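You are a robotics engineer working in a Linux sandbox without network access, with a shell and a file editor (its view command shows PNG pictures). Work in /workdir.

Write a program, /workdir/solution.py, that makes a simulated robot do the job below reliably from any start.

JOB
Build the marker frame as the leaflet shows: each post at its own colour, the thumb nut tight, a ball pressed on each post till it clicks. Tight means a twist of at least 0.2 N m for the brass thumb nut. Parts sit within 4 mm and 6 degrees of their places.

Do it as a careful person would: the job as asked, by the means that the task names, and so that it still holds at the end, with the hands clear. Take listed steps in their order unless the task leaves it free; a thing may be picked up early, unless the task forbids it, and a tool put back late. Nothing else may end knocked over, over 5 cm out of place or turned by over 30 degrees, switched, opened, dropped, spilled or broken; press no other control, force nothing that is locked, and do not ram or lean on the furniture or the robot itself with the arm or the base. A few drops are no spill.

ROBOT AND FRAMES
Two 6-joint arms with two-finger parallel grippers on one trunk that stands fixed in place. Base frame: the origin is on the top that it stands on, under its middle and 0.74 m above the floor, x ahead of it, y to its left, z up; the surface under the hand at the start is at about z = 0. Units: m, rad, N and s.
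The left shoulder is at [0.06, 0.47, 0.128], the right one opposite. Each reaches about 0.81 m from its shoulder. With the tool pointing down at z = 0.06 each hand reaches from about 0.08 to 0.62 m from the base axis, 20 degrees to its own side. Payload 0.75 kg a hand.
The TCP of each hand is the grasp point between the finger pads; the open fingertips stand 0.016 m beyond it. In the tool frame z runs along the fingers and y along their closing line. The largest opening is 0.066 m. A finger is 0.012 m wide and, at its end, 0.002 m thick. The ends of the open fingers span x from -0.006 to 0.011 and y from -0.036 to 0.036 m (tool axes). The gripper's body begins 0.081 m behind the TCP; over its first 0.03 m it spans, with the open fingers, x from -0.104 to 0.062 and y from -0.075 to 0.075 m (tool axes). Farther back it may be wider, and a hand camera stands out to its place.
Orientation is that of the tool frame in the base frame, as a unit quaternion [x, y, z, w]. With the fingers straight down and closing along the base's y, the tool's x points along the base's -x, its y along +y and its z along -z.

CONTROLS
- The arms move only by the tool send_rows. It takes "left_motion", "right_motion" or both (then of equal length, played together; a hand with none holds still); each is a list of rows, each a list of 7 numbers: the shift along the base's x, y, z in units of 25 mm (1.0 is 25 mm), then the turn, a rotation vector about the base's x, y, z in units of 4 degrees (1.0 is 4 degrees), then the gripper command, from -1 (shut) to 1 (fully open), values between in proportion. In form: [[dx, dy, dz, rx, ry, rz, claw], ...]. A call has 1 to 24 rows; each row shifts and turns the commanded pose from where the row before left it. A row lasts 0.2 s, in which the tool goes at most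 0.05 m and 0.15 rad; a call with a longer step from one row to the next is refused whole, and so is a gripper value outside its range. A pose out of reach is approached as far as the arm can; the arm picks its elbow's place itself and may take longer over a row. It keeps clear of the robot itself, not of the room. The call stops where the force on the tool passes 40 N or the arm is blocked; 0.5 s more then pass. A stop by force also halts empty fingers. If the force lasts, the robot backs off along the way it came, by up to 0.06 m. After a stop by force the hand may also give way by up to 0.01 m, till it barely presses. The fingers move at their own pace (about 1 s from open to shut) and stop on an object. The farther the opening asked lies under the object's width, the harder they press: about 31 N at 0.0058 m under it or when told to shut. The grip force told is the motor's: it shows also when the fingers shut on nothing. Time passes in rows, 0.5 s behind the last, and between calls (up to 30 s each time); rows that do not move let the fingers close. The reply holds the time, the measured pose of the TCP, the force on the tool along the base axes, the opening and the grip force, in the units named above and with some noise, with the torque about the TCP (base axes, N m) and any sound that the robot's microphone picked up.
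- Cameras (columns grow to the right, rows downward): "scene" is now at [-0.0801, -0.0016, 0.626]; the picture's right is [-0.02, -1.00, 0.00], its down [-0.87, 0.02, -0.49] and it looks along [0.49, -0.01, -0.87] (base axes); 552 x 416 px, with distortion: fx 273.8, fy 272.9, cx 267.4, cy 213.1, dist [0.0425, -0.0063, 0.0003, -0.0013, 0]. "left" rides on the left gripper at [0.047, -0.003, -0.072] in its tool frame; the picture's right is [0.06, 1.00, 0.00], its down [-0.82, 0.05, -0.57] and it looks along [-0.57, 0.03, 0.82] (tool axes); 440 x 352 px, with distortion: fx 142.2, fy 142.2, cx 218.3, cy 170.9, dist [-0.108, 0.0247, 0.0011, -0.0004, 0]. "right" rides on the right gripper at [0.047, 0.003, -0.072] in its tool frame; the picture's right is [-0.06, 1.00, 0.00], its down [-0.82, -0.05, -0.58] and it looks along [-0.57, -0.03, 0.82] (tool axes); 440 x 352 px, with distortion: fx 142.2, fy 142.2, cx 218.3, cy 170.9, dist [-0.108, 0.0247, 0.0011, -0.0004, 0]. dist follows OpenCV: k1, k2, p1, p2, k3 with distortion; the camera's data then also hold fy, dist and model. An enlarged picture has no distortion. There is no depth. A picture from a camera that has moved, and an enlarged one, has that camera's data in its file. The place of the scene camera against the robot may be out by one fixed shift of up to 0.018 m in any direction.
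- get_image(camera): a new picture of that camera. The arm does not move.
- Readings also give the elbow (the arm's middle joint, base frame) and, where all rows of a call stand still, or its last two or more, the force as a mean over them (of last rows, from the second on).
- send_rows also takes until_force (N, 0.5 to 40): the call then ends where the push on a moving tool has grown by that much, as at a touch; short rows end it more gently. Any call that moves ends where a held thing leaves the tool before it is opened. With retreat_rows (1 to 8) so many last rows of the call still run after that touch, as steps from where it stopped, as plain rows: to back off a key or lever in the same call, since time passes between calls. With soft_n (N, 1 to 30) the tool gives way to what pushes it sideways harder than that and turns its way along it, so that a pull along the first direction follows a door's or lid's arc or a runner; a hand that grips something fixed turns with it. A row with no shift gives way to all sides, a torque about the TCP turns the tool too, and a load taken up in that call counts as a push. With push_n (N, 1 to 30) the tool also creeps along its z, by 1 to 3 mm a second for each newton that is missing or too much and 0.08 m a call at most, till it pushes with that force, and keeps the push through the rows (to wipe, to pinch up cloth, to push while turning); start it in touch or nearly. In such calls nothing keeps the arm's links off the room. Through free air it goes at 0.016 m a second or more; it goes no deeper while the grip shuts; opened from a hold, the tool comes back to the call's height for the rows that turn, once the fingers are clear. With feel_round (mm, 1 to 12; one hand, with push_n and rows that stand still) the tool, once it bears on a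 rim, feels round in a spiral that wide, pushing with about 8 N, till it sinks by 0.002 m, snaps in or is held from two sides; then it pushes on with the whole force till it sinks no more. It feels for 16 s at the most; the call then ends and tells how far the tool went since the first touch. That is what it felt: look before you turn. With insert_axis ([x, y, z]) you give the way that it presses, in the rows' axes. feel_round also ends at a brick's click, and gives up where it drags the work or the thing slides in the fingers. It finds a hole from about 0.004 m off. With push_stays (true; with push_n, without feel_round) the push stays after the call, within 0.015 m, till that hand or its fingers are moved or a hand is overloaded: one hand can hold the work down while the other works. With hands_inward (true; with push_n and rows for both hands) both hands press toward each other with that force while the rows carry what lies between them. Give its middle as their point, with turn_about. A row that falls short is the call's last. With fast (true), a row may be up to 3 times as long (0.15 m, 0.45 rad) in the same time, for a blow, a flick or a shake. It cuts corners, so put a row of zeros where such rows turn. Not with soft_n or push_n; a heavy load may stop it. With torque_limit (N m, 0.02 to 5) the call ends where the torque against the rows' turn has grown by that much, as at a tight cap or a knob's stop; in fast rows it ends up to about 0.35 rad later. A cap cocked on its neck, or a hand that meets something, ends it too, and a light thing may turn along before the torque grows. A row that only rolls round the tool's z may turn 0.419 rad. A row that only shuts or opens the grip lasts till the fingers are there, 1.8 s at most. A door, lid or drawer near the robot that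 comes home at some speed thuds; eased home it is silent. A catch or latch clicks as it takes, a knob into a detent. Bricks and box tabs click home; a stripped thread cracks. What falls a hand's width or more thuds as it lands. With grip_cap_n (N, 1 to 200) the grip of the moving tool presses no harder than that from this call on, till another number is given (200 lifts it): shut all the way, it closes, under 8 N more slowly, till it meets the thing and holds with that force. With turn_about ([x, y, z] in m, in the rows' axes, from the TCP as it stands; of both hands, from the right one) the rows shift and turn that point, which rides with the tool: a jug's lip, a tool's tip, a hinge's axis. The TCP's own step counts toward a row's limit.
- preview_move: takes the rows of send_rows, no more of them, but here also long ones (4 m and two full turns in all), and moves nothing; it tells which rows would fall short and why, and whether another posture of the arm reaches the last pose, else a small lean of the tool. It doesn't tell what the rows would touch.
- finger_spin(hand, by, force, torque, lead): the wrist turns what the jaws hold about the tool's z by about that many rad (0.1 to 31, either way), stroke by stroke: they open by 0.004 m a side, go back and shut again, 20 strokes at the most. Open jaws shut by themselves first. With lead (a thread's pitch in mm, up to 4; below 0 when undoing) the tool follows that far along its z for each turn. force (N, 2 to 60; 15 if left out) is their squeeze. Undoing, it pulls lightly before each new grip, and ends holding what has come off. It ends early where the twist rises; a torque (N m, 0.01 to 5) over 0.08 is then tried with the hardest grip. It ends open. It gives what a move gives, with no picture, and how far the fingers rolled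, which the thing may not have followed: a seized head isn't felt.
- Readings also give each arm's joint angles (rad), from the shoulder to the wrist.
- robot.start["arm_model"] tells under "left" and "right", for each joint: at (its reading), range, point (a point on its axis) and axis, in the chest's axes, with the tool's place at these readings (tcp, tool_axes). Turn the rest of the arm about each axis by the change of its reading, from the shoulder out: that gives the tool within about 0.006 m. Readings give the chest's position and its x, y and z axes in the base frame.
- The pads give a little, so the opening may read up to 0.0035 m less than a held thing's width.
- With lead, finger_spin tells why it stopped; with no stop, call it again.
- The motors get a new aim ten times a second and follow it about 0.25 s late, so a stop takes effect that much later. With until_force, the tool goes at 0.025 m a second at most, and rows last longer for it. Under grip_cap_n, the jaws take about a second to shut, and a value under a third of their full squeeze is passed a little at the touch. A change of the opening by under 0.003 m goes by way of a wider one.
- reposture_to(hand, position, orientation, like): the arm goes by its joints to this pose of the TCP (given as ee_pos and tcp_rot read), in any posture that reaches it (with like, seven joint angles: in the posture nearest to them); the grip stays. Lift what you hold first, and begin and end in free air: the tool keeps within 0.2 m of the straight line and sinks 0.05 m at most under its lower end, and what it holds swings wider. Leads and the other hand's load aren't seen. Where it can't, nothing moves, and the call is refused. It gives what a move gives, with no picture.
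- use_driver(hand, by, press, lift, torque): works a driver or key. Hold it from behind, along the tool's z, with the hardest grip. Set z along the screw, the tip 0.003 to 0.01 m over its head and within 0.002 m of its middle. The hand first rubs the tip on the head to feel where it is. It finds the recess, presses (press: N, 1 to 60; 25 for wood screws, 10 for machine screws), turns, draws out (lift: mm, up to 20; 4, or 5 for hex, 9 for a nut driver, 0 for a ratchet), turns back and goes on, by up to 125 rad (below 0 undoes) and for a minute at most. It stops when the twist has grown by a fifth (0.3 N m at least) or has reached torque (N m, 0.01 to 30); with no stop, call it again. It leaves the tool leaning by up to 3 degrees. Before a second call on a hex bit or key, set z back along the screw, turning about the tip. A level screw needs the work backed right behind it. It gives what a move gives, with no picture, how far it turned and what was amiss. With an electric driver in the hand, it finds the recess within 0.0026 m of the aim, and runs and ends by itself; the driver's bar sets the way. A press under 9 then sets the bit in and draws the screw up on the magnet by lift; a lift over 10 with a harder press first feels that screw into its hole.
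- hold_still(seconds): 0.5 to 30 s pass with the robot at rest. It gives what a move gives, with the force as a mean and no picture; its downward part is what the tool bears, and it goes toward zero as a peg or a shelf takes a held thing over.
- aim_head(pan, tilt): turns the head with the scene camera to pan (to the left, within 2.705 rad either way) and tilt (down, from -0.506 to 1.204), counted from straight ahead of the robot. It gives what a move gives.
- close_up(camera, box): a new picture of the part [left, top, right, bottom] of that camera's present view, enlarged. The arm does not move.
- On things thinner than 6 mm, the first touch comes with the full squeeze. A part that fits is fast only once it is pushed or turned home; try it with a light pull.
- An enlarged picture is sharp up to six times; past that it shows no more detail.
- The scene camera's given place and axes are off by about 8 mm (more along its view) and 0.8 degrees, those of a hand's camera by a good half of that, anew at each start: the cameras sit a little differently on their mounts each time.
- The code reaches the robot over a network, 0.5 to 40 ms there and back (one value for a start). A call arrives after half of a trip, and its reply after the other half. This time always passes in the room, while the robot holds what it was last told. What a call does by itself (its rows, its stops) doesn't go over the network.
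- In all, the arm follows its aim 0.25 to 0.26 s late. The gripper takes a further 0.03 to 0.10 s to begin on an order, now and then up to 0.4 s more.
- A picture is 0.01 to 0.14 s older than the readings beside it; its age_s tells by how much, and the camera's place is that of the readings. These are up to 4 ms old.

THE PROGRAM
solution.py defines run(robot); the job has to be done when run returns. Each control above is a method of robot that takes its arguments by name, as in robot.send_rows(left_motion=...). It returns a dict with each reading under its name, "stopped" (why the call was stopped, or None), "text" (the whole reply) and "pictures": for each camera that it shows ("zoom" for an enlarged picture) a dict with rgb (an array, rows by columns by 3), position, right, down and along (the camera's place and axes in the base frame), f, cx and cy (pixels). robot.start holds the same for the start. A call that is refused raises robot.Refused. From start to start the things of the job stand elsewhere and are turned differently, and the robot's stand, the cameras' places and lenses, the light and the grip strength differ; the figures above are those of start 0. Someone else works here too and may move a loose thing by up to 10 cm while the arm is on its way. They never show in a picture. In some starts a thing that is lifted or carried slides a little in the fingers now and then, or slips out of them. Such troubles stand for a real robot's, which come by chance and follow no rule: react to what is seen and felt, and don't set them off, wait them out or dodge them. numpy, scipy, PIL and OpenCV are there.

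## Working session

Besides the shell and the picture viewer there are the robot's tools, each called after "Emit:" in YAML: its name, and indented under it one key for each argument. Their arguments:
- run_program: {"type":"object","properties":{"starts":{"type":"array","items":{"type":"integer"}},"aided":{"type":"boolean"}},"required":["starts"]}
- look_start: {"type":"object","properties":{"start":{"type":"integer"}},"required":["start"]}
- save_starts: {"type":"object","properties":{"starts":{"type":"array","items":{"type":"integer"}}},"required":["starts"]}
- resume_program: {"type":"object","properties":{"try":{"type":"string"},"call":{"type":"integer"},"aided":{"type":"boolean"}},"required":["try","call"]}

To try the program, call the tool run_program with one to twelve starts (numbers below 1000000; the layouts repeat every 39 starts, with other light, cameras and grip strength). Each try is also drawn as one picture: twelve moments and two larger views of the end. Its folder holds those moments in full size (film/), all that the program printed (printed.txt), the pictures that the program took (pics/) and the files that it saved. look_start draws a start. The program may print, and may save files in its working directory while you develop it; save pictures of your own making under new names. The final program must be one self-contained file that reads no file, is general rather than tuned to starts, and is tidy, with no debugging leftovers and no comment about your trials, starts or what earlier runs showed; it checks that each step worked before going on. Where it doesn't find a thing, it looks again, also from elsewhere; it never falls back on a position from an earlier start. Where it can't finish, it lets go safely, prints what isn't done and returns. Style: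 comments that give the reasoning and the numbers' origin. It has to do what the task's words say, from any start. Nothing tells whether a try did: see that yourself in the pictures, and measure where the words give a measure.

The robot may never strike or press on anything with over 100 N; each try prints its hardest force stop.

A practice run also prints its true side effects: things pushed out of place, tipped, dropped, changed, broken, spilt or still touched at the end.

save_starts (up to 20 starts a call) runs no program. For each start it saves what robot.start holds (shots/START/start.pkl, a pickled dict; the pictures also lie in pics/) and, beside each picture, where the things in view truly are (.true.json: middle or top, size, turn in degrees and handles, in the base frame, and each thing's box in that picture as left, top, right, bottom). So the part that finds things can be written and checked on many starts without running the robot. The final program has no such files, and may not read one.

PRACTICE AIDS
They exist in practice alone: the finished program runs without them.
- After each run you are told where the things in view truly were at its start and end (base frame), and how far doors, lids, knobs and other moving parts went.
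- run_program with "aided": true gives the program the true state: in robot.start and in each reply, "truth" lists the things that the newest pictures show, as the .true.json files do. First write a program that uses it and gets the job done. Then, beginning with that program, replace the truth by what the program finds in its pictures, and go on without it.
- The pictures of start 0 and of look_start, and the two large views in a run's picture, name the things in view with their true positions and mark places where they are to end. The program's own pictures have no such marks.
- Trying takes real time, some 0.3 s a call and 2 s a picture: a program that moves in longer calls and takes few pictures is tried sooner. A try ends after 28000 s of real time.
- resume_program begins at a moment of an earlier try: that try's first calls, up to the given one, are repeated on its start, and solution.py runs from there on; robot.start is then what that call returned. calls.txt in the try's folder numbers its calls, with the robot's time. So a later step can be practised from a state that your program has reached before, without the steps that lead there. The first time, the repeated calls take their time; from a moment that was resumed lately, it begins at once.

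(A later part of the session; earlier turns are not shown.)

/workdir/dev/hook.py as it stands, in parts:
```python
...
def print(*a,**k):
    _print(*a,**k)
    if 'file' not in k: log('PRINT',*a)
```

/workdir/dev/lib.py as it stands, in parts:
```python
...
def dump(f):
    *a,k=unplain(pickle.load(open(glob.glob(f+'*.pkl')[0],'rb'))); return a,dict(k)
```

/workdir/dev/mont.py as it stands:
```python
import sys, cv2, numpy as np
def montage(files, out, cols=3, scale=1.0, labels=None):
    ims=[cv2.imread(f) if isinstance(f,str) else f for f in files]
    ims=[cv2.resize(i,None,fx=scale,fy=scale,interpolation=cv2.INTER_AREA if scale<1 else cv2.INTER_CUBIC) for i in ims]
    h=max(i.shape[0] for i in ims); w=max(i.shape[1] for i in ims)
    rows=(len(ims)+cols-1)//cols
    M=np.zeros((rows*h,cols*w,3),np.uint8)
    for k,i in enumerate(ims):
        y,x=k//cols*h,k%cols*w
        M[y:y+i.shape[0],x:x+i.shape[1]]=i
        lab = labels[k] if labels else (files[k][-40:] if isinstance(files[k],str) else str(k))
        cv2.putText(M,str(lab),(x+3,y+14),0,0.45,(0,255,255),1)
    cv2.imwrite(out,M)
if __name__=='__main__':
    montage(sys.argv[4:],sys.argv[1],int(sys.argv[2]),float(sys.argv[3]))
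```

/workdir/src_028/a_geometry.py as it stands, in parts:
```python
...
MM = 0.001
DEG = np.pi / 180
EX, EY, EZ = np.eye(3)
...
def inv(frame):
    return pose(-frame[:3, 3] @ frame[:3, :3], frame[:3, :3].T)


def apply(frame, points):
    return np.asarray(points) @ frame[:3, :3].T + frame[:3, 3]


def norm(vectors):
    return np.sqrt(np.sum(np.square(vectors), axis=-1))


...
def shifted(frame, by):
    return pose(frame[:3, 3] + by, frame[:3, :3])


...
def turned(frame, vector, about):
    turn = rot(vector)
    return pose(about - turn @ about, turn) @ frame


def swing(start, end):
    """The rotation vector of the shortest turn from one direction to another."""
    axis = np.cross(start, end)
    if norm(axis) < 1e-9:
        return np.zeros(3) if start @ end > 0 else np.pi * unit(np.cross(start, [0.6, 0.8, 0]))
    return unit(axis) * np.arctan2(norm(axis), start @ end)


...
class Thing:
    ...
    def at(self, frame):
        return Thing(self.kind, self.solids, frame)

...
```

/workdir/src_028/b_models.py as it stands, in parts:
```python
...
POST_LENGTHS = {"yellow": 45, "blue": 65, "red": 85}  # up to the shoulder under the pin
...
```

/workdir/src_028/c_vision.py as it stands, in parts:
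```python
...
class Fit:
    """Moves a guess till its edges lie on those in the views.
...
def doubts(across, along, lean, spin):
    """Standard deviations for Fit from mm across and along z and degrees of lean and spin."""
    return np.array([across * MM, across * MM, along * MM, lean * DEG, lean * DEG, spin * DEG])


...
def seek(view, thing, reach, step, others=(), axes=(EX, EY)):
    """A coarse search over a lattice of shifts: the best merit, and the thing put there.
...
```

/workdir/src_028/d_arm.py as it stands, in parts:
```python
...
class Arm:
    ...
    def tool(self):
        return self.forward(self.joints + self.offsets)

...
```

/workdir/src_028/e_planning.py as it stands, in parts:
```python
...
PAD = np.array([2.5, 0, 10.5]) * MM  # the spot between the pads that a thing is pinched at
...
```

```bash
cd /workdir && grep -A14 -B9 "o156$" runs/028_start91/log.txt | cut -c1-150; echo; grep -A22 -B9 "o163$" runs/028_start85/log.txt | cut -c1-150;  echo; grep -A8 -B5 "o028$" runs/028_start88/log.txt | cut -c1-150; for s in runs/028_*; do echo $s $(grep -c "home False" $s/log.txt) $(grep -c "home True" $s/log.txt); done; python3 dev/mont.py /tmp/m.png 3 0.7 runs/028_start91/o156_*.jpg runs/028_start85/o163_*.jpg runs/028_start88/o{028,066,158,173}_*.jpg
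```

```text
 950 #844  same sup 0.74 n 68
 950 #844  check_hold red[303 319  30] t1 sup 0.96 n 90 [-1.3 -0.3  2.2 -0.   1.6  0. ] o152
 950 #844  held w 8.4 33.2 [-0.4  0.1 -3.5 -0.3  1.5  0.1]
 959 #851  same sup 0.99 n 85
 959 #851  check_hold red[371  -8 149] t0 sup 0.99 n 85 [-0.1  0.1  0.1  0.5  0.5 -0. ] o153
 959 #851  sight_seat plate[277  -1   0] t1 sup 0.86 n 311 [ 0.2 -1.  -0.2  0.1 -0.6 -0. ] o154
 959 #851  measure_skew bar[276  -2  84] t1 sup 0.91 n 108 [-0.1 -0.2 -0.1 -0.   0.1  0.1] o155
 959 #851  skew -0.1
 963 #857  same sup 0.88 n 77
 963 #857  check_hold red[373 -12 121] t3 sup 0.92 n 77 [ 2.6 -3.5  0.1 -2.2 -1.5 -0. ] o156
 963 #857  sight_seat plate[277  -1   0] t1 sup 0.89 n 324 [-0.1 -0.2 -0.3  0.   0.1  0.1] o157
 963 #857  measure_skew bar[276  -2  83] t0 sup 0.94 n 118 [ 0.  -0.2 -0.1 -0.   0.1 -0. ] o158
 963 #857  skew -0.1
 969 #864  mouth [ 1.1 -0.2 16.2 -0.1 -0.2 -0. ] 1.8
 972 #865  {'push_n': 8} F [3.1, -4.3, 8.1] T [0.26, 0.21, -0.01] w 0.0084 []
 974 #866  {'push_n': 1} F [3.7, -6.3, 7.0] T [0.2, 0.14, 0.0] w 0.0084 []
 974 #866  home True [ 1.2 -1.6 -0.2 -1.5 -0.9 -0. ]
 978 #871  sight_seat plate[277  -1  -1] t1 sup 0.94 n 346 [ 0.   0.  -0.  -0.1 -0.1  0.1] o159
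 978 #871  measure_skew bar[276  -2  83] t0 sup 1.00 n 143 [ 0.  -0.3 -0.1 -0.   0.1  0.1] o160
 978 #871  skew -0.0
 978 #871  confirm red[372  -9  95] t2 sup 0.95 n 71 [ 0.4 -0.6 -0.9  1.3  1.8  0. ] o161
 988 #886  survey plate[277   0   0] t0 tray[ 296 -209    0] t0 rack[230 285   0] t0 yellow[221 362   4] t1 ball[ 103 -194   17] t0 ball[ 120 -116   1
 988 #886  o162
 988 #886  PLAN yellow post at (-58, 0) mm on the bar left cost 1.6 yellow[221 362   4] t1 lean 13 

 992 #923  same sup 0.78 n 76
 992 #923  check_hold red[280 184  30] t0 sup 0.85 n 82 [-0.4  1.1  0.   1.   0.7  0. ] o159
 992 #923  held w 8.5 32.8 [ 0.6  0.5 -1.  -0.2  1.1  0. ]
 999 #930  same sup 0.89 n 81
 999 #930  check_hold red[325  22 147] t0 sup 0.89 n 81 [ 0.1 -0.  -0.  -0.1 -0.   0. ] o160
 999 #930  sight_seat plate[229   9   1] t0 sup 0.79 n 446 [-0.4 -0.1  0.7  0.2 -0.2  0.2] o161
 999 #930  measure_skew bar[228   9  84] t0 sup 0.87 n 129 [-0.2 -0.2 -0.3 -0.   0.   0.1] o162
 999 #930  skew 0.7
1002 #934  same sup 0.75 n 69
1002 #934  check_hold red[327  19 123] t4 sup 0.83 n 74 [ 3.5 -3.7  0.2 -2.6 -2.4 -0. ] o163
1002 #934  sight_seat plate[230   9   0] t0 sup 0.79 n 431 [ 0.7 -0.3 -0.5 -0.1 -0.1 -0. ] o164
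1002 #934  measure_skew bar[229   9  84] t0 sup 0.89 n 130 [-0.1 -0.2 -0.1 -0.   0.   0. ] o165
1002 #934  skew 0.7
1006 #938  mouth [ 0.2 -0.6 15.7 -0.2 -0.2 -0. ] 4.6
1008 #939  {'push_n': 8} F [1.1, -1.0, 11.2] T [0.1, 0.12, 0.0] w 0.0085 []
1011 #940  {'push_n': 1} F [0.1, 1.8, 6.5] T [0.13, 0.11, 0.02] w 0.0085 []
1011 #940  home True [ 0.6 -1.1 -0.2 -0.5 -0.2 -0. ]
1014 #945  sight_seat plate[229   9   0] t0 sup 0.83 n 452 [-0.4  0.2  0.3  0.1  0.   0. ] o166
1014 #945  measure_skew bar[229   9  84] t0 sup 0.90 n 137 [-0.2 -0.2 -0.  -0.1  0.1  0.1] o167
1014 #945  skew 0.8
1014 #945  confirm red[324  22  97] t1 sup 0.86 n 71 [ 0.3 -0.6 -0.6  0.3  0.7  0. ] o168
1024 #963  survey plate[229  10   0] t0 tray[ 269 -232    0] t0 rack[246 224   0] t0 yellow[223 296   4] t1 ball[  87 -246   17] t0 ball[  81 -141   1
1024 #963  o169
1024 #963  PLAN yellow post at (-58, 0) mm on the bar left cost 1.2 yellow[223 296   4] t1 lean 0 
1035 #967  take yellow[223 298   3] t0 sup 0.87 n 40 [-0.5  1.1 -1.  -0.2  0.5  0. ] o170
1038 #970  take yellow[224 297   3] t1 sup 0.78 n 87 [ 0.9 -1.   0.6 -1.1 -1.3 -0. ] o171
1038 #970  same sup 0.91 n 59
1042 #975  same sup 0.57 n 50
1042 #975  check_hold yellow[221 298  27] t1 sup 0.78 n 68 [ 0.2  0.4 -0.2  1.3  1.3  0. ] o172
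1042 #975  held w 8.5 32.8 [ 0.   0.4 -0.1 -0.   1.6  0. ]
1051 #982  same sup 0.80 n 61
1051 #982  check_hold yellow[172   1 208] t0 sup 0.86 n 64 [ 0.2 -0.4 -0.5 -0.1 -0.1  0. ] o173

 188 #203  held w 8.5 33.3 [ 1.2  0.5 -0.8 -0.6  1.9  0.1]
 197 #211  same sup 0.90 n 79
 197 #211  check_hold red[254 -85 130] t0 sup 0.91 n 81 [-0.1  0.1  0.3 -0.3  0.1  0. ] o026
 197 #211  sight_seat plate[299  -8   0] t0 sup 0.92 n 438 [ 0.1 -0.2  0.3  0.2  0.  -0. ] o027
 203 #217  same sup 0.91 n 82
 203 #217  check_hold red[253 -81  39] t3 sup 0.95 n 87 [-1.6  3.5  0.1  2.6  1.4  0. ] o028
 203 #217  sight_seat plate[299  -8   0] t0 sup 0.95 n 443 [ 0.3 -0.  -0.3 -0.1 -0.1 -0. ] o029
 205 #220  mouth [ 0.3 -0.9 14.6 -0.5  0.2 -0. ] 0.7
 208 #221  {'push_n': 8} F [1.8, -5.9, 11.4] T [0.32, 0.01, -0.03] w 0.0085 []
 210 #222  {'push_n': 1} F [0.2, 0.3, 6.4] T [0.13, -0.03, 0.0] w 0.0085 []
 210 #222  home True [ 0.6 -1.4 -0.4 -0.8 -0.  -0. ]
 215 #227  sight_seat plate[299  -8   0] t0 sup 0.93 n 462 [-0.2  0.1  0.3  0.2 -0.   0.1] o030
 215 #227  confirm red[254 -85  14] t1 sup 0.86 n 74 [ 0.  -0.2 -0.   0.6  0.3  0. ] o031
 226 #248  survey plate[299  -8   0] t0 tray[ 284 -251    0] t0 rack[171 256   0] t0 bar[ 401 -183    7] t4 red[231 305   4] t0 blue[133 287   4] t0 b
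runs/028_start79 0 15
runs/028_start81 0 0
runs/028_start82 0 0
runs/028_start83 0 15
runs/028_start84 1 15
runs/028_start85 0 16
runs/028_start86 0 15
runs/028_start88 7 15
runs/028_start89 0 15
runs/028_start91 0 15
runs/028_start93 0 15
runs/028_start97 0 15
```

View /tmp/m.png

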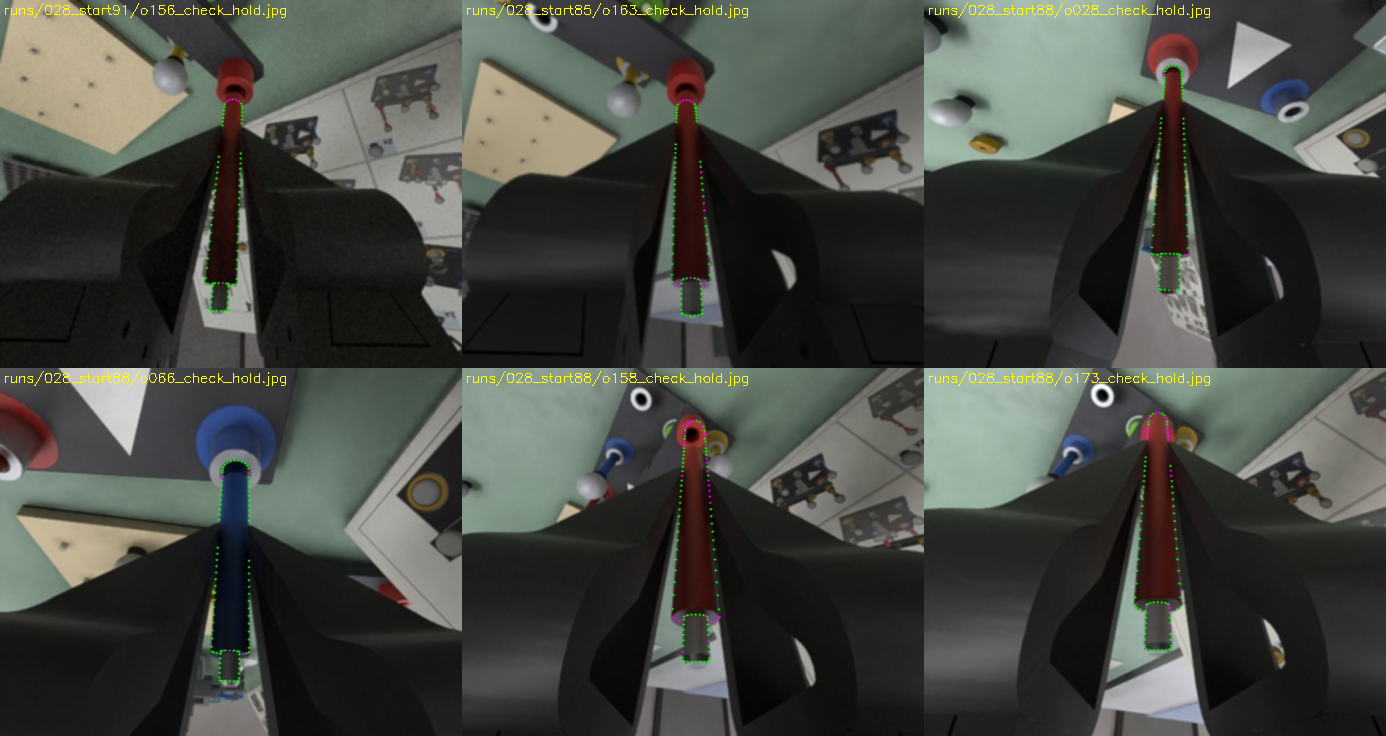

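```bash
cd /workdir && awk '$1>=935 && $1<=1075' runs/028_start88/log.txt | grep -v "skew\|push_n': 1}" | cut -c1-130; grep -B14 -A12 "home False" runs/028_start88/log.txt | head -30 | cut -c1-130; grep -B12 -A12 "home False" runs/028_start84/log.txt | head -30 | cut -c1-130
```

```text
 942 #957  take red[232 305   2] t1 sup 0.89 n 50 [ 0.6 -0.6 -1.5 -0.5 -0.7  0. ] o155
 946 #961  take red[233 304   4] t1 sup 0.82 n 112 [ 0.5 -0.1  1.4 -0.4 -0.5  0. ] o156
 946 #961  same sup 0.82 n 69
 953 #970  same sup 0.72 n 71
 953 #970  check_hold red[231 306  32] t1 sup 0.81 n 80 [-1.9  1.8 -0.6  1.3  2.   0. ] o157
 953 #970  held w 8.5 33.3 [ 1.7 -0.1 -0.   0.5  2.2  0. ]
 960 #977  same sup 0.71 n 70
 960 #977  check_hold red[288  97 146] t9 sup 0.72 n 79 [-6.9 11.8  0.7  7.9  4.6 -0. ] o158
 960 #977  sight_seat plate[298  -9   0] t0 sup 0.84 n 454 [-0.2 -0.   0.2  0.3 -0.1 -0.1] o159
 963 #981  same sup 0.60 n 59
 963 #981  check_hold red[298  83 121] t5 sup 0.72 n 64 [ 3.2 -3.6  0.1 -3.6 -3.1 -0. ] o161
 963 #981  sight_seat plate[299  -9   0] t0 sup 0.85 n 432 [ 0.3  0.2  0.2 -0.  -0.1  0.1] o162
 967 #985  mouth [ 0.1 -0.1 16.5  0.2 -0.   0. ] 2.9
 969 #986  {'push_n': 8} F [1.0, -2.6, 13.5] T [0.35, 0.13, 0.03] w 0.0085 []
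 972 #987  home False [ 0.1 -0.  16.2  0.1 -0.1 -0. ]
 974 #991  same sup 0.51 n 47
 974 #991  check_hold red[296  82 125] t0 sup 0.81 n 71 [ 2.1 -3.6 -0.4  0.1  0.1  0. ] o164
 974 #991  sight_seat plate[298 -10   0] t0 sup 0.88 n 375 [-0.3 -0.4 -0.3 -0.1 -0.  -0.1] o165
 977 #996  same sup 0.74 n 67
 977 #996  check_hold red[295  86 120] t0 sup 0.76 n 70 [-0.2  0.2  0.   0.1  0.1  0. ] o167
 977 #996  sight_seat plate[298  -9   0] t0 sup 0.91 n 377 [ 0.1  0.2  0.3 -0.   0.1  0.1] o168
 979 #998  mouth [-1.  -0.9 16.2 -0.1  0.1  0. ] 9.9
 981 #999  {'push_n': 8} F [3.7, -4.6, 10.6] T [0.31, 0.09, -0.04] w 0.0085 []
 984 #1000  home False [-1.6  0.3 16.2 -0.1  0.1  0. ]
 986 #1004  same sup 0.75 n 70
 986 #1004  check_hold red[293  86 127] t0 sup 0.76 n 71 [-0.2  0.3  0.   0.1  0.  -0. ] o170
 986 #1004  sight_seat plate[298  -9   0] t0 sup 0.89 n 377 [-0.3  0.1 -0.1  0.  -0.  -0.1] o171
 988 #1008  same sup 0.78 n 69
 988 #1008  check_hold red[287  96 122] t10 sup 0.78 n 78 [-6.8 10.1  0.9  7.9  5.4  0. ] o173
 988 #1008  sight_seat plate[298  -9   0] t0 sup 0.91 n 374 [ 0.1 -0.2  0.  -0.1  0.   0.1] o174
 991 #1011  mouth [-0.4  1.4 16.8 -0.  -0.2 -0. ] 4.9
 993 #1012  {'push_n': 8} F [2.9, -4.9, 12.7] T [0.29, 0.22, 0.01] w 0.0085 []
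 996 #1013  home False [-1.1  2.3 16.2 -0.1 -0.1 -0. ]
 998 #1017  same sup 0.75 n 69
 998 #1017  check_hold red[294  87 123] t0 sup 0.76 n 69 [-0.1 -0.4  0.  -0.   0.2  0. ] o176
 998 #1017  sight_seat plate[298  -9   0] t0 sup 0.91 n 371 [ 0.1  0.1 -0.1  0.  -0.   0. ] o177
1000 #1021  same sup 0.82 n 70
1000 #1021  check_hold red[295  85 121] t0 sup 0.80 n 71 [-0.2 -0.   0.   0.3  0.3  0. ] o179
1000 #1021  sight_seat plate[299  -9   0] t0 sup 0.90 n 378 [ 0.2  0.1 -0.2  0.1 -0.1  0. ] o180
1003 #1023  mouth [ 0.5 -1.5 16.6 -0.  -0.  -0. ] 12.3
1005 #1024  {'push_n': 8} F [4.3, -5.1, 10.1] T [0.19, 0.19, -0.03] w 0.0085 []
1008 #1025  home False [ 0.1 -0.9 16.6  0.1 -0.1 -0. ]
1010 #1029  same sup 0.78 n 72
1010 #1029  check_hold red[294  87 122] t2 sup 0.78 n 71 [-0.2  0.3  0.   0.8  0.4  0. ] o182
1010 #1029  sight_seat plate[298  -9   0] t0 sup 0.90 n 373 [-0.3  0.1 -0.   0.   0.1 -0. ] o183
1012 #1033  same sup 0.70 n 62
1012 #1033  check_hold red[294  87 122] t3 sup 0.74 n 69 [-1.7  2.4  0.   2.2  1.5  0. ] o185
1012 #1033  sight_seat plate[299  -9   0] t0 sup 0.89 n 363 [ 0.4 -0.  -0.1 -0.  -0.1 -0.1] o186
1015 #1037  mouth [ 1.1 -0.1 16.6 -0.3 -0.2 -0. ] 7.7
1018 #1038  {'push_n': 8} F [3.0, -4.1, 12.1] T [0.29, 0.17, 0.04] w 0.0085 []
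1020 #1039  home False [ 0.9  0.5 16.5 -0.5 -0.3 -0. ]
1023 #1043  same sup 0.73 n 67
1023 #1043  check_hold red[289  97 124] t10 sup 0.78 n 77 [-6.2  9.7  1.   8.2  5.2  0.1] o188
1023 #1043  sight_seat plate[298  -9   0] t0 sup 0.91 n 366 [-0.5 -0.2  0.2 -0.1  0.2 -0. ] o189
1025 #1047  same sup 0.71 n 67
1025 #1047  check_hold red[297  83 119] t4 sup 0.73 n 67 [ 2.2 -3.3  0.2 -3.5 -2.4 -0. ] o191
1025 #1047  sight_seat plate[298  -9   0] t0 sup 0.83 n 463 [ 0.  -0.   0.4  0.1 -0.   0.1] o192
1027 #1049  mouth [-0.3 -1.1 15.5 -0.3 -0.1 -0. ] 3.5
1030 #1050  {'push_n': 8} F [1.2, -0.6, 12.2] T [0.24, 0.05, -0.03] w 0.0085 []
1032 #1051  home True [ 1.1 -1.3 -1.3 -0.8 -0.4 -0. ]
1036 #1056  sight_seat plate[298  -9   0] t0 sup 0.88 n 583 [-0.   0.3 -0.3  0.1 -0.  -0. ] o194
1036 #1056  confirm red[295  86  95] t1 sup 0.79 n 65 [ 0.3 -0.2 -1.3  0.5  0.5  0. ] o196
1045 #1077  survey plate[299  -9   0] t0 tray[ 283 -252    0] t0 rack[171 257   0] t0 yellow[145 331   4] t0 ball[  84 -204   17] 
1045 #1077  o197
1045 #1077  PLAN yellow post at (-58, 0) mm on the bar left cost 1.9 yellow[145 331   4] t0 lean 22 
1061 #1082  take yellow[142 331   3] t2 sup 0.89 n 50 [-2.7 -0.2 -0.8 -0.4  1.8  0. ] o198
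1064 #1085  take yellow[141 331   4] t4 sup 0.89 n 123 [-0.8  0.1  0.7 -0.   1.6 -0. ] o199
1064 #1085  same sup 0.93 n 78
1068 #1090  same sup 0.67 n 71
1068 #1090  check_hold yellow[141 331  28] t1 sup 0.88 n 92 [ 1.3  0.  -0.1  0.5 -4.  -0. ] o200
1068 #1090  held w 8.5 32.8 [ 0.5 -0.  -1.   0.4  4.1 -0.2]
 244 #258  take blue[219 260   3] t1 sup 0.92 n 137 [ 0.1 -1.2  0.8 -1.3 -0.  -0. ] o034
 244 #258  same sup 0.93 n 79
 250 #266  same sup 0.83 n 85
 250 #266  check_hold blue[218 263  29] t1 sup 0.90 n 94 [ 0.3  1.3 -0.4  1.6 -0.1  0. ] o035
 250 #266  held w 8.5 33.0 [ 1.   0.3 -0.1 -0.1  1.4  0. ]
 259 #273  same sup 0.84 n 79
 259 #273  check_hold blue[252 -10 128] t0 sup 0.84 n 80 [-0.2 -0.1  0.4 -0.   0.1  0. ] o036
 259 #273  sight_seat plate[299  -8   0] t0 sup 0.94 n 702 [-0.2 -0.3 -0.2 -0.  -0.2  0. ] o037
 266 #280  same sup 0.89 n 90
 266 #280  check_hold blue[250 -11  37] t0 sup 0.90 n 91 [-0.1 -0.  -0.  -0.1  0.3 -0. ] o038
 266 #280  sight_seat plate[299  -8   0] t0 sup 0.95 n 501 [ 0.3 -0.   0.1  0.   0.1 -0.1] o039
 271 #286  mouth [ 1.  -1.  16.4 -0.1 -0.1 -0. ] 2.0
 273 #287  {'push_n': 8} F [0.1, 0.5, 9.9] T [0.35, 0.13, -0.03] w 0.0085 []
 276 #288  {'push_n': 1} F [-0.2, 0.4, 3.2] T [0.25, 0.11, 0.02] w 0.0085 []
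 276 #288  home False [ 0.7 -0.4 13.6  0.1  0.   0. ]
 278 #292  same sup 0.81 n 82
 278 #292  check_hold blue[251  -9  36] t1 sup 0.80 n 82 [-0.1  0.2 -0.1  0.3  0.5  0. ] o040
 278 #292  sight_seat plate[299  -8   0] t0 sup 0.95 n 510 [-0.   0.2 -0.1  0.   0.1  0.1] o041
 281 #297  same sup 0.76 n 74
 281 #297  check_hold blue[251  -8  35] t1 sup 0.81 n 80 [ 0.1  0.2 -0.5  0.2  0.6  0. ] o042
 281 #297  sight_seat plate[299  -8   0] t0 sup 0.95 n 503 [-0.2  0.2  0.1 -0.1 -0.1 -0. ] o043
 286 #303  mouth [-2.3 -1.1 17.2 -0.2  0.4 -0. ] 3.2
 288 #304  {'push_n': 8} F [-0.5, -1.1, 12.4] T [0.35, 0.13, -0.05] w 0.0085 []
 291 #305  {'push_n': 1} F [-1.4, 2.5, 4.6] T [0.08, -0.04, -0.03] w 0.0085 []
 291 #305  home False [-2.2 -0.1 17.  -0.   0.3 -0. ]
 293 #309  same sup 0.81 n 83
 293 #309  check_hold blue[251 -10  41] t1 sup 0.83 n 85 [-0.3  0.   0.   0.   0.8  0. ] o044
 293 #309  sight_seat plate[299  -8   0] t0 sup 0.95 n 512 [ 0.1  0.3 -0.   0.1  0.1 -0.1] o045
 295 #313  same sup 0.87 n 89
 295 #313  check_hold blue[252 -10  38] t1 sup 0.84 n 86 [-0.4 -0.   0.1 -0.   0.8 -0. ] o046
 414 #353  same sup 0.37 n 32
 414 #353  check_hold ball[ 312 -134   54] t1 sup 0.93 n 86 [-0.4 -1.2 -0.  -0.2  0.  -0. ] o065
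 414 #353  held w 23.0 30.2 [ 0.8 -0.3  0.4  0.3  0.  -0.1]
 418 #357  same sup 0.93 n 81
 418 #357  check_hold ball[290 -27 141] t0 sup 0.92 n 80 [-0. -0.  0.  0. -0.  0.] o066
 418 #357  sight_seat plate[221  27   0] t0 sup 0.88 n 656 [ 0.4 -0.4  0.2 -0.2  0.1 -0.1] o067
 420 #361  same sup 0.91 n 86
 420 #361  check_hold ball[291 -29 131] t0 sup 0.92 n 87 [-0.1 -0.1  0.2  0.2 -0.2 -0. ] o068
 420 #361  sight_seat plate[221  27   0] t0 sup 0.89 n 622 [-0.  -0.1  0.3 -0.1  0.   0. ] o069
 425 #366  mouth [ 2.3  3.7  6.6  0.8 -0.3 -0. ] 7.7
 427 #367  {'push_n': 8} F [1.6, 5.0, 9.4] T [0.05, -0.07, 0.0] w 0.023 []
 430 #368  {'push_n': 1} F [-0.8, -1.4, 4.4] T [-0.19, 0.1, 0.0] w 0.023 []
 430 #368  home False [ 1.5  2.4  6.7  0.4 -0.2 -0. ]
 432 #372  same sup 0.90 n 88
 432 #372  check_hold ball[290 -30 131] t1 sup 0.89 n 88 [-0.  -0.1  0.1 -0.2  0.   0. ] o070
 432 #372  sight_seat plate[221  27   1] t0 sup 0.90 n 621 [-0.4  0.4  0.2  0.1  0.1  0. ] o071
 434 #376  same sup 0.89 n 85
 434 #376  check_hold ball[291 -30 131] t0 sup 0.89 n 85 [-0.  -0.1  0.1 -0.1  0.1 -0. ] o072
 434 #376  sight_seat plate[221  27   1] t0 sup 0.90 n 626 [ 0.1 -0.  -0.  -0.1 -0.  -0.1] o073
 438 #380  mouth [-0.6 -0.6  2.1 -0.2  0.1  0. ] 0.6
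 440 #381  {'push_n': 8} F [1.6, 3.1, 9.9] T [-0.03, -0.07, 0.0] w 0.023 ['heard: snap']
 443 #382  {'push_n': 1} F [1.2, 0.4, 6.8] T [0.0, -0.1, 0.01] w 0.023 []
 443 #382  home True [ 0.3  0.8  0.   0.4 -0.1 -0. ]
 456 #395  survey plate[221  27   0] t0 tray[ 287 -211    0] t0 rack[276 273   0] t0 bar[ 423 -237   -3] t0 red[316 238   4] t0 nu
 456 #395  o074
```

```bash
cd /workdir && python3 - <<'E'
import cv2,glob,numpy as np
ims=[]
for n in (163,169,175,181,187,193):
    im=cv2.imread(glob.glob(f'runs/028_start88/o{n}_*.jpg')[0]); h,w=im.shape[:2]
    a=im[:,w//2:]; ims.append(cv2.resize(a[10:230,220:440],None,fx=2,fy=2,interpolation=cv2.INTER_CUBIC))
cv2.imwrite('/tmp/m.png',np.vstack([np.hstack(ims[:3]),np.hstack(ims[3:])]))
E
grep "skew" runs/028_start88/log.txt | awk '$1>=955 && $1<=1040' | cut -c1-110
```

```text
 960 #977  measure_skew bar[298 -10  84] t0 sup 0.73 n 74 [0.1 0.  0.1 0.  0.  0. ] o160
 960 #977  skew 0.1
 963 #981  measure_skew bar[298  -9  85] t1 sup 0.75 n 79 [ 0.1  0.2  0.2  0.2 -0.   0.1] o163
 963 #981  skew 0.1
 974 #991  measure_skew bar[298 -10  84] t0 sup 0.82 n 74 [-0.   0.   0.1  0.  -0.  -0. ] o166
 974 #991  skew 0.1
 977 #996  measure_skew bar[298 -10  85] t0 sup 0.85 n 68 [ 0.   0.1  0.1  0.1 -0.1 -0. ] o169
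 977 #996  skew 0.1
 986 #1004  measure_skew bar[298 -10  84] t0 sup 0.80 n 68 [ 0.  0.  0.  0. -0. -0.] o172
 986 #1004  skew 0.1
 988 #1008  measure_skew bar[298 -10  84] t0 sup 0.85 n 68 [ 0.   0.1  0.1  0.1 -0.  -0. ] o175
 988 #1008  skew 0.1
 998 #1017  measure_skew bar[298 -10  84] t0 sup 0.84 n 67 [ 0.   0.1  0.1  0.1 -0.1 -0. ] o178
 998 #1017  skew 0.1
1000 #1021  measure_skew bar[298 -10  84] t0 sup 0.81 n 70 [ 0.   0.1  0.1  0.1 -0.1 -0. ] o181
1000 #1021  skew 0.1
1010 #1029  measure_skew bar[298 -10  84] t0 sup 0.81 n 66 [ 0.   0.   0.1  0.1 -0.  -0. ] o184
1010 #1029  skew 0.0
1012 #1033  measure_skew bar[298 -10  84] t1 sup 0.81 n 69 [ 0.   0.1  0.1  0.1 -0.  -0. ] o187
1012 #1033  skew 0.0
1023 #1043  measure_skew bar[298 -10  84] t0 sup 0.80 n 59 [ 0.   0.1  0.1  0.1 -0.1 -0. ] o190
1023 #1043  skew 0.0
1025 #1047  measure_skew bar[298 -10  85] t0 sup 0.65 n 70 [0.1 0.  0.2 0.1 0.  0. ] o193
1025 #1047  skew 0.1
1036 #1056  measure_skew bar[298 -10  84] t0 sup 0.79 n 99 [-0.   0.   0.2  0.1 -0.  -0. ] o195
1036 #1056  skew 0.1
```

View /tmp/m.png

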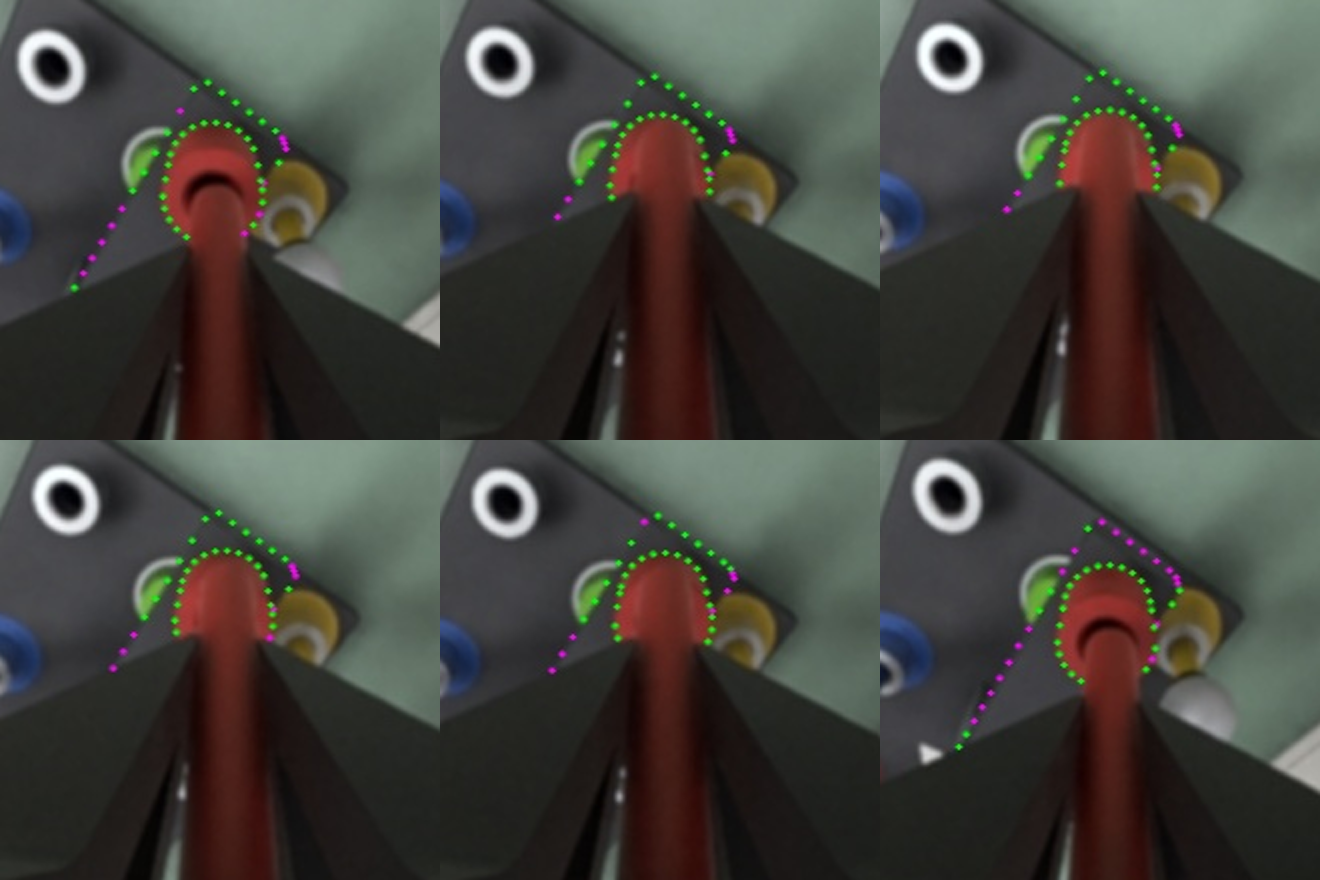

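```bash
cd /workdir/dev && cat > q7.py <<'E'
from lib import *
import multiprocessing as mp, re
cv2.setNumThreads(1)
def cases():
    for f in sorted(glob.glob('/workdir/runs/028_*/log.txt')):
        cur=[];ok=True
        for l in open(f):
            if 'held w' in l: cur=[];ok=True
            elif 'check_hold' in l: cur.append(f[:-7]+l.split()[-1])
            elif 'home False' in l: ok=False
            elif 'home True' in l and ok: yield from cur; cur=[]
class Blind:
    def __init__(s,t): s.t=t
    def hit(s,eye,rays): return np.where(s.t.hit(eye,rays)<np.inf,0,np.inf)
def one(a):
    n,f=a; (views,guesses,reach,step,doubt,others),k=dump(f); true=guesses[0]; tool=views[0].frame@views[0].riders[0].frame; pad=apply(tool,PAD); rng=np.random.default_rng(n); out=[]
    for mode in range(4):
        sl=[np.zeros(3),EZ*rng.uniform(1.5,5)*rng.choice([-1,1])*MM,np.zeros(3),tool[:3,::2]@rng.normal(size=2)*2*MM][mode]
        sw=[0,0,rng.uniform(3,25)*rng.choice([-1,1]),rng.normal()*5][mode]
        load=true.at(shifted(turned(true.frame,tool[:3,1]*sw*DEG,pad),sl))
        gs=[load.at(turned(load.frame,tool[:3,1]*angle*DEG,pad)) for angle in sorted(range(-40,41,5),key=abs)]
        first,*rest=(seek(views[0],g,7.5,1.5,others,tool[:3,::2].T) for g in gs)
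        rest=[x for _,x in sorted(rest,key=lambda x:-x[0])[:4]]
        first2,*rest2=(seek(views[0],g,7.5,1,others,[EZ]) for g in gs)
        rest2=[x for _,x in sorted(rest2,key=lambda x:-x[0])[:4]]
        F=[Fit(views,load,doubts(.1,.1,.2,.2),others)]+[Fit(views,s,doubts(1,1,3,2),others) for s in (load,first[1],*rest,first2[1],*rest2)]
        out.append((f,mode,true.kind,true.frame,load.frame,tool,[(x.thing.frame,x.support,x.count,x.merit) for x in F]))
    return out
C=list(enumerate(cases())); print(len(C))
with mp.Pool(2) as p: R=sum(p.map(one,C),[])
pickle.dump(R,open('/tmp/q7.pkl','wb'))
E
time python3 q7.py
```

```text
296
real	1m43.322s
user	3m22.885s
sys	0m0.334s
```

```bash
cd /workdir/dev && cat > q8.py <<'E'
from lib import *
R=pickle.load(open('/tmp/q7.pkl','rb'))
def key(kind,F): return apply(F,[0,0,-.0175] if kind=='ball' else [0,0,0])
def ev(name,pol,show=False):
    bad=collections.defaultdict(lambda:np.zeros(4)); n=collections.defaultdict(lambda:np.zeros(4))
    for f,mode,kind,true,load,tool,F in R:
        g='post' if kind in POST_LENGTHS else kind; fr=pol(load,tool,F); e=key(kind,fr)-key(kind,true); b=norm(e[:2])>1.3*MM or abs(e[2])>2*MM; bad[g][mode]+=b; n[g][mode]+=1
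        if show and b and mode in show: print(f[18:],mode,kind,e/MM,[(round(x[1],2),x[2]) for x in F])
    print('%-28s'%name,*['%s%s'%(g,np.int32(100*bad[g]/n[g])) for g in sorted(bad)])
def p0(c):
    def pol(load,tool,F):
        fit=max(enumerate(F[1:7]),key=lambda x:x[1][3]+.05*x[1][2]*(x[0]<2))[1]
        return fit[0] if fit[1]>.45 and fit[3]>F[0][3]+c*F[0][2] else load
    return pol
def p2(c,kx,ka,sel=slice(1,None),kz=0):
    def pol(load,tool,F):
        pad=apply(tool,PAD)
        def m(x):
            d=apply(x[0]@inv(load),pad)-pad
            return x[3]-x[2]*(kx*min(norm(d[:2])/MM,4)+kz*abs(d[2])/MM+ka*min(norm(swing(x[0][:3,2],load[:3,2]))/DEG,6))
        fit=max(F[sel] if isinstance(sel,slice) else [F[i] for i in sel],key=m)
        return fit[0] if fit[1]>.45 and m(fit)>F[0][3]+c*F[0][2] else load
    return pol
if __name__=='__main__':
  for c in (0,.05,.2,.25,.4): ev('P0 %.2f'%c,p0(c))
  for c in (.05,.1,.2):
    for kx in (0,.05,.1):
        for ka in (0,.02): ev('P2 %.2f %.2f %.2f'%(c,kx,ka),p2(c,kx,ka))
E
python3 q8.py
```

```text
P0 0.00                      ball[ 0  1 11  3] bar[ 0 10 20 20] level[0 0 0 0] nut[0 0 0 0] post[16 26 43 37]
P0 0.05                      ball[ 0  1 11  4] bar[ 0 10 20 20] level[0 0 0 0] nut[0 0 0 0] post[12 26 43 37]
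P0 0.20                      ball[ 0  1 16  5] bar[ 0 10 20 20] level[0 0 0 0] nut[0 0 0 0] post[ 0 26 44 37]
P0 0.25                      ball[ 0  1 21  5] bar[ 0 10 20 20] level[0 0 0 0] nut[0 0 0 0] post[ 0 26 44 37]
P0 0.40                      ball[ 0  1 47  7] bar[ 0 20 20 20] level[0 0 0 0] nut[0 0 0 5] post[ 0 29 45 43]
P2 0.05 0.00 0.00            ball[2 3 8 5] bar[ 0 10  5 10] level[0 0 0 0] nut[0 0 0 0] post[17 25 29 30]
P2 0.05 0.00 0.02            ball[ 1  1 12  5] bar[ 0  5  5 10] level[0 0 0 0] nut[0 0 0 0] post[ 7 13 29 30]
P2 0.05 0.05 0.00            ball[2 1 9 3] bar[ 0  5  5 15] level[0 0 0 0] nut[0 0 0 0] post[ 6 13 20 30]
P2 0.05 0.05 0.02            ball[ 0  1 14  5] bar[ 0  5  5 15] level[0 0 0 0] nut[0 0 0 0] post[ 2  5 20 31]
P2 0.05 0.10 0.00            ball[ 2  1  9 14] bar[ 0  0  5 25] level[0 0 0 0] nut[0 0 0 0] post[ 4  9 15 38]
P2 0.05 0.10 0.02            ball[ 0  1 16 11] bar[ 0  0  5 35] level[0 0 0 0] nut[0 0 0 0] post[ 0  4 16 39]
P2 0.10 0.00 0.00            ball[1 3 8 5] bar[ 0 10  5 10] level[0 0 0 0] nut[0 0 0 0] post[12 25 29 30]
P2 0.10 0.00 0.02            ball[ 1  1 19  5] bar[ 0  5  5 10] level[0 0 0 0] nut[0 0 0 0] post[ 4 13 30 30]
P2 0.10 0.05 0.00            ball[2 1 9 4] bar[ 0  5  5 15] level[0 0 0 0] nut[0 0 0 0] post[ 5 13 20 31]
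P2 0.10 0.05 0.02            ball[ 0  1 24  5] bar[ 0  5  5 15] level[0 0 0 0] nut[0 0 0 0] post[ 0  5 20 31]
P2 0.10 0.10 0.00            ball[ 2  1  9 14] bar[ 0  0  5 25] level[0 0 0 0] nut[0 0 0 0] post[ 1  9 15 38]
P2 0.10 0.10 0.02            ball[ 0  1 25 11] bar[ 0  0  5 35] level[0 0 0 0] nut[0 0 0 0] post[ 0  4 16 40]
P2 0.20 0.00 0.00            ball[ 1  3 12  6] bar[ 0 10  5 10] level[0 0 0 0] nut[0 0 0 0] post[ 1 25 29 31]
P2 0.20 0.00 0.02            ball[ 1  1 37  5] bar[ 0  5  5 10] level[0 0 0 0] nut[0 0 0 0] post[ 0 13 30 31]
P2 0.20 0.05 0.00            ball[ 2  1 13  5] bar[ 0  5  5 15] level[0 0 0 0] nut[0 0 0 0] post[ 0 13 21 32]
P2 0.20 0.05 0.02            ball[ 0  1 38  5] bar[ 0  5  5 15] level[0 0 0 0] nut[0 0 0 0] post[ 0  5 21 33]
P2 0.20 0.10 0.00            ball[ 2  1 15 15] bar[ 0  0  5 25] level[0 0 0 0] nut[0 0 0 0] post[ 0  8 16 42]
P2 0.20 0.10 0.02            ball[ 0  1 41 12] bar[ 0  0  5 35] level[0 0 0 0] nut[0 0 0 5] post[ 0  6 17 42]
```

```bash
cd /workdir/dev && cat > q9.py <<'E'
from q8 import *
for mode in range(4):
    rows=[r for r in R if r[2] in POST_LENGTHS and r[1]==mode]
    ok=np.array([[norm((x[0]-true)[:2,3])<1.3*MM and abs((x[0]-true)[2,3])<2*MM for x in F] for f,_,kind,true,load,tool,F in rows])
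    print(mode,len(rows),ok.any(1).mean(),ok[:,1:7].any(1).mean(),ok[:,[1,7,8,9,10,11]].any(1).mean())
R[:]=[r for r in R if r[2] in POST_LENGTHS]
ev('z only',p2(.1,.07,.01,[1,7,8,9,10,11]))
ev('all',p2(.1,.07,.01),show=(0,2))
E
python3 q9.py | cut -c1-230
```

```text
0 116 1.0 0.9827586206896551 0.9913793103448276
1 116 0.9827586206896551 0.8793103448275862 0.9827586206896551
2 116 0.9310344827586207 0.7068965517241379 0.9137931034482759
3 116 0.9568965517241379 0.8793103448275862 0.896551724137931
z only                       post[ 0  6 18 34]
start79/o028 2 red [ 0.66 -2.17  1.14] [(np.float64(0.53), np.int64(50)), (np.float64(0.68), np.int64(67)), (np.float64(0.76), np.int64(74)), (np.float64(0.71), np.int64(70)), (np.float64(0.76), np.int64(73)), (np.float64(0.67), n
start79/o048 2 yellow [-1.15  1.89 -0.06] [(np.float64(0.21), np.int64(12)), (np.float64(0.37), np.int64(21)), (np.float64(0.38), np.int64(24)), (np.float64(0.68), np.int64(54)), (np.float64(0.63), np.int64(60)), (np.float64(0.68)
start79/o158 2 red [ 1.63 -1.83  0.4 ] [(np.float64(0.45), np.int64(38)), (np.float64(0.48), np.int64(40)), (np.float64(0.46), np.int64(39)), (np.float64(0.69), np.int64(63)), (np.float64(0.75), np.int64(67)), (np.float64(0.65), n
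start83/o028 2 red [-1.11  1.1  -0.83] [(np.float64(0.34), np.int64(22)), (np.float64(0.34), np.int64(21)), (np.float64(0.47), np.int64(22)), (np.float64(0.67), np.int64(65)), (np.float64(0.69), np.int64(65)), (np.float64(0.48), n
start83/o169 2 yellow [-1.15  2.72 -1.85] [(np.float64(0.42), np.int64(31)), (np.float64(0.61), np.int64(46)), (np.float64(0.39), np.int64(27)), (np.float64(0.67), np.int64(60)), (np.float64(0.51), np.int64(42)), (np.float64(0.54)
start84/o160 2 red [-0.3   2.44 -0.01] [(np.float64(0.47), np.int64(40)), (np.float64(0.59), np.int64(58)), (np.float64(0.56), np.int64(55)), (np.float64(0.8), np.int64(69)), (np.float64(0.75), np.int64(66)), (np.float64(0.78), np
start84/o173 2 yellow [ 1.   -3.08  1.11] [(np.float64(0.41), np.int64(27)), (np.float64(0.48), np.int64(31)), (np.float64(0.51), np.int64(32)), (np.float64(0.3), np.int64(27)), (np.float64(0.42), np.int64(24)), (np.float64(0.32),
start85/o048 2 blue [-1.28  2.56 -1.1 ] [(np.float64(0.23), np.int64(21)), (np.float64(0.58), np.int64(58)), (np.float64(0.5), np.int64(49)), (np.float64(0.84), np.int64(81)), (np.float64(0.83), np.int64(83)), (np.float64(0.75), n
start86/o170 2 yellow [-11.4   19.88   4.93] [(np.float64(0.44), np.int64(42)), (np.float64(0.51), np.int64(51)), (np.float64(0.48), np.int64(43)), (np.float64(0.59), np.int64(59)), (np.float64(0.58), np.int64(57)), (np.float64(0.
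start88/o056 0 yellow [-0.35  0.62  2.02] [(np.float64(0.73), np.int64(60)), (np.float64(0.79), np.int64(67)), (np.float64(0.81), np.int64(70)), (np.float64(0.51), np.int64(30)), (np.float64(0.53), np.int64(49)), (np.float64(0.42)
start88/o066 2 blue [-0.04  5.06 -1.02] [(np.float64(0.48), np.int64(43)), (np.float64(0.67), np.int64(64)), (np.float64(0.91), np.int64(86)), (np.float64(0.93), np.int64(88)), (np.float64(0.92), np.int64(87)), (np.float64(0.95), 
start88/o204 2 yellow [ 1.12 -2.57  0.09] [(np.float64(0.42), np.int64(30)), (np.float64(0.64), np.int64(46)), (np.float64(0.58), np.int64(46)), (np.float64(0.61), np.int64(55)), (np.float64(0.63), np.int64(58)), (np.float64(0.59)
start89/o028 2 red [ 0.38 -1.59  0.09] [(np.float64(0.9), np.int64(77)), (np.float64(0.95), np.int64(78)), (np.float64(0.8), np.int64(65)), (np.float64(0.94), np.int64(83)), (np.float64(0.99), np.int64(83)), (np.float64(0.66), np.
start89/o046 2 yellow [-0.5   0.82  2.23] [(np.float64(0.27), np.int64(26)), (np.float64(0.46), np.int64(44)), (np.float64(0.47), np.int64(39)), (np.float64(0.68), np.int64(50)), (np.float64(0.83), np.int64(65)), (np.float64(0.88)
start89/o058 2 blue [-1.96  2.36 -0.29] [(np.float64(0.34), np.int64(26)), (np.float64(0.45), np.int64(34)), (np.float64(0.62), np.int64(47)), (np.float64(0.91), np.int64(86)), (np.float64(0.9), np.int64(85)), (np.float64(0.77), n
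start89/o156 2 red [ 1.63 -2.78  0.85] [(np.float64(0.29), np.int64(23)), (np.float64(0.58), np.int64(53)), (np.float64(0.54), np.int64(50)), (np.float64(0.76), np.int64(67)), (np.float64(0.74), np.int64(63)), (np.float64(0.73), n
start89/o169 2 yellow [ 1.13 -2.59  0.22] [(np.float64(0.67), np.int64(56)), (np.float64(0.78), np.int64(66)), (np.float64(0.56), np.int64(40)), (np.float64(0.55), np.int64(58)), (np.float64(0.52), np.int64(56)), (np.float64(0.5),
start91/o028 2 red [-0.91  1.55  0.19] [(np.float64(0.3), np.int64(21)), (np.float64(0.47), np.int64(34)), (np.float64(0.44), np.int64(29)), (np.float64(0.91), np.int64(88)), (np.float64(0.9), np.int64(86)), (np.float64(0.74), np.
start91/o169 2 yellow [ 1.73 -3.34  0.95] [(np.float64(0.46), np.int64(34)), (np.float64(0.54), np.int64(43)), (np.float64(0.49), np.int64(36)), (np.float64(0.44), np.int64(44)), (np.float64(0.5), np.int64(56)), (np.float64(0.48),
start93/o171 2 yellow [ 0.86 -1.05 -2.04] [(np.float64(0.38), np.int64(18)), (np.float64(0.5), np.int64(25)), (np.float64(0.66), np.int64(35)), (np.float64(0.81), np.int64(47)), (np.float64(0.73), np.int64(46)), (np.float64(0.78),
start93/o174 2 yellow [ 1.92 -2.12 -0.68] [(np.float64(0.33), np.int64(31)), (np.float64(0.52), np.int64(49)), (np.float64(0.45), np.int64(49)), (np.float64(0.47), np.int64(50)), (np.float64(0.45), np.int64(39)), (np.float64(0.44)
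start97/o033 2 red [0.11 2.7  0.3 ] [(np.float64(0.39), np.int64(34)), (np.float64(0.57), np.int64(59)), (np.float64(0.53), np.int64(55)), (np.float64(0.93), np.int64(89)), (np.float64(0.91), np.int64(88)), (np.float64(0.74), np.i
start97/o176 2 yellow [ 1.35 -4.73  2.21] [(np.float64(0.6), np.int64(49)), (np.float64(0.54), np.int64(44)), (np.float64(0.59), np.int64(42)), (np.float64(0.49), np.int64(53)), (np.float64(0.69), np.int64(52)), (np.float64(0.52),
all                          post[ 0  6 18 32]
```

```bash
cd /workdir/dev && cat > q9.py <<'E'
from q8 import *
A=[r for r in R if r[2] in POST_LENGTHS]
fs=list(dict.fromkeys(r[0] for r in A))
for name,sel in (('high',fs[0::2]),('low',fs[1::2])):
    R[:]=[r for r in A if r[0] in sel]; print(name,np.round([r[3][2,3] for r in R[::4]][:12],3))
    for c in (.05,.1,.2):
      for kx,ka in ((0,0),(.07,0),(.07,.01)):
        ev('z only %s'%((c,kx,ka),),p2(c,kx,ka,[1,7,8,9,10,11]))
    ev('P0',p0(.2))
    ev('all',p2(.1,.07,.01))
E
python3 q9.py | cut -c1-230
```

```text
high [0.13 0.13 0.13 0.12 0.15 0.21 0.13 0.13 0.13 0.13 0.15 0.21]
z only (0.05, 0, 0)          post[1 1 1 8]
z only (0.05, 0.07, 0)       post[ 0  0  1 15]
z only (0.05, 0.07, 0.01)    post[ 0  0  1 15]
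z only (0.1, 0, 0)           post[0 1 1 8]
z only (0.1, 0.07, 0)        post[ 0  0  1 15]
z only (0.1, 0.07, 0.01)     post[ 0  0  1 15]
z only (0.2, 0, 0)           post[ 0  1  1 12]
z only (0.2, 0.07, 0)        post[ 0  0  1 18]
z only (0.2, 0.07, 0.01)     post[ 0  0  1 20]
P0                           post[ 0 12 18 15]
all                          post[ 0  0  3 12]
low [0.04 0.04 0.04 0.04 0.12 0.12 0.04 0.04 0.04 0.04 0.12 0.12]
z only (0.05, 0, 0)          post[25 39 48 51]
z only (0.05, 0.07, 0)       post[ 8 17 34 55]
z only (0.05, 0.07, 0.01)    post[ 5 13 34 53]
z only (0.1, 0, 0)           post[15 39 48 51]
z only (0.1, 0.07, 0)        post[ 5 17 34 55]
z only (0.1, 0.07, 0.01)     post[ 0 13 36 53]
z only (0.2, 0, 0)           post[ 1 39 48 53]
z only (0.2, 0.07, 0)        post[ 0 17 36 56]
z only (0.2, 0.07, 0.01)     post[ 0 13 36 53]
P0                           post[ 1 41 70 58]
all                          post[ 1 13 34 53]
```

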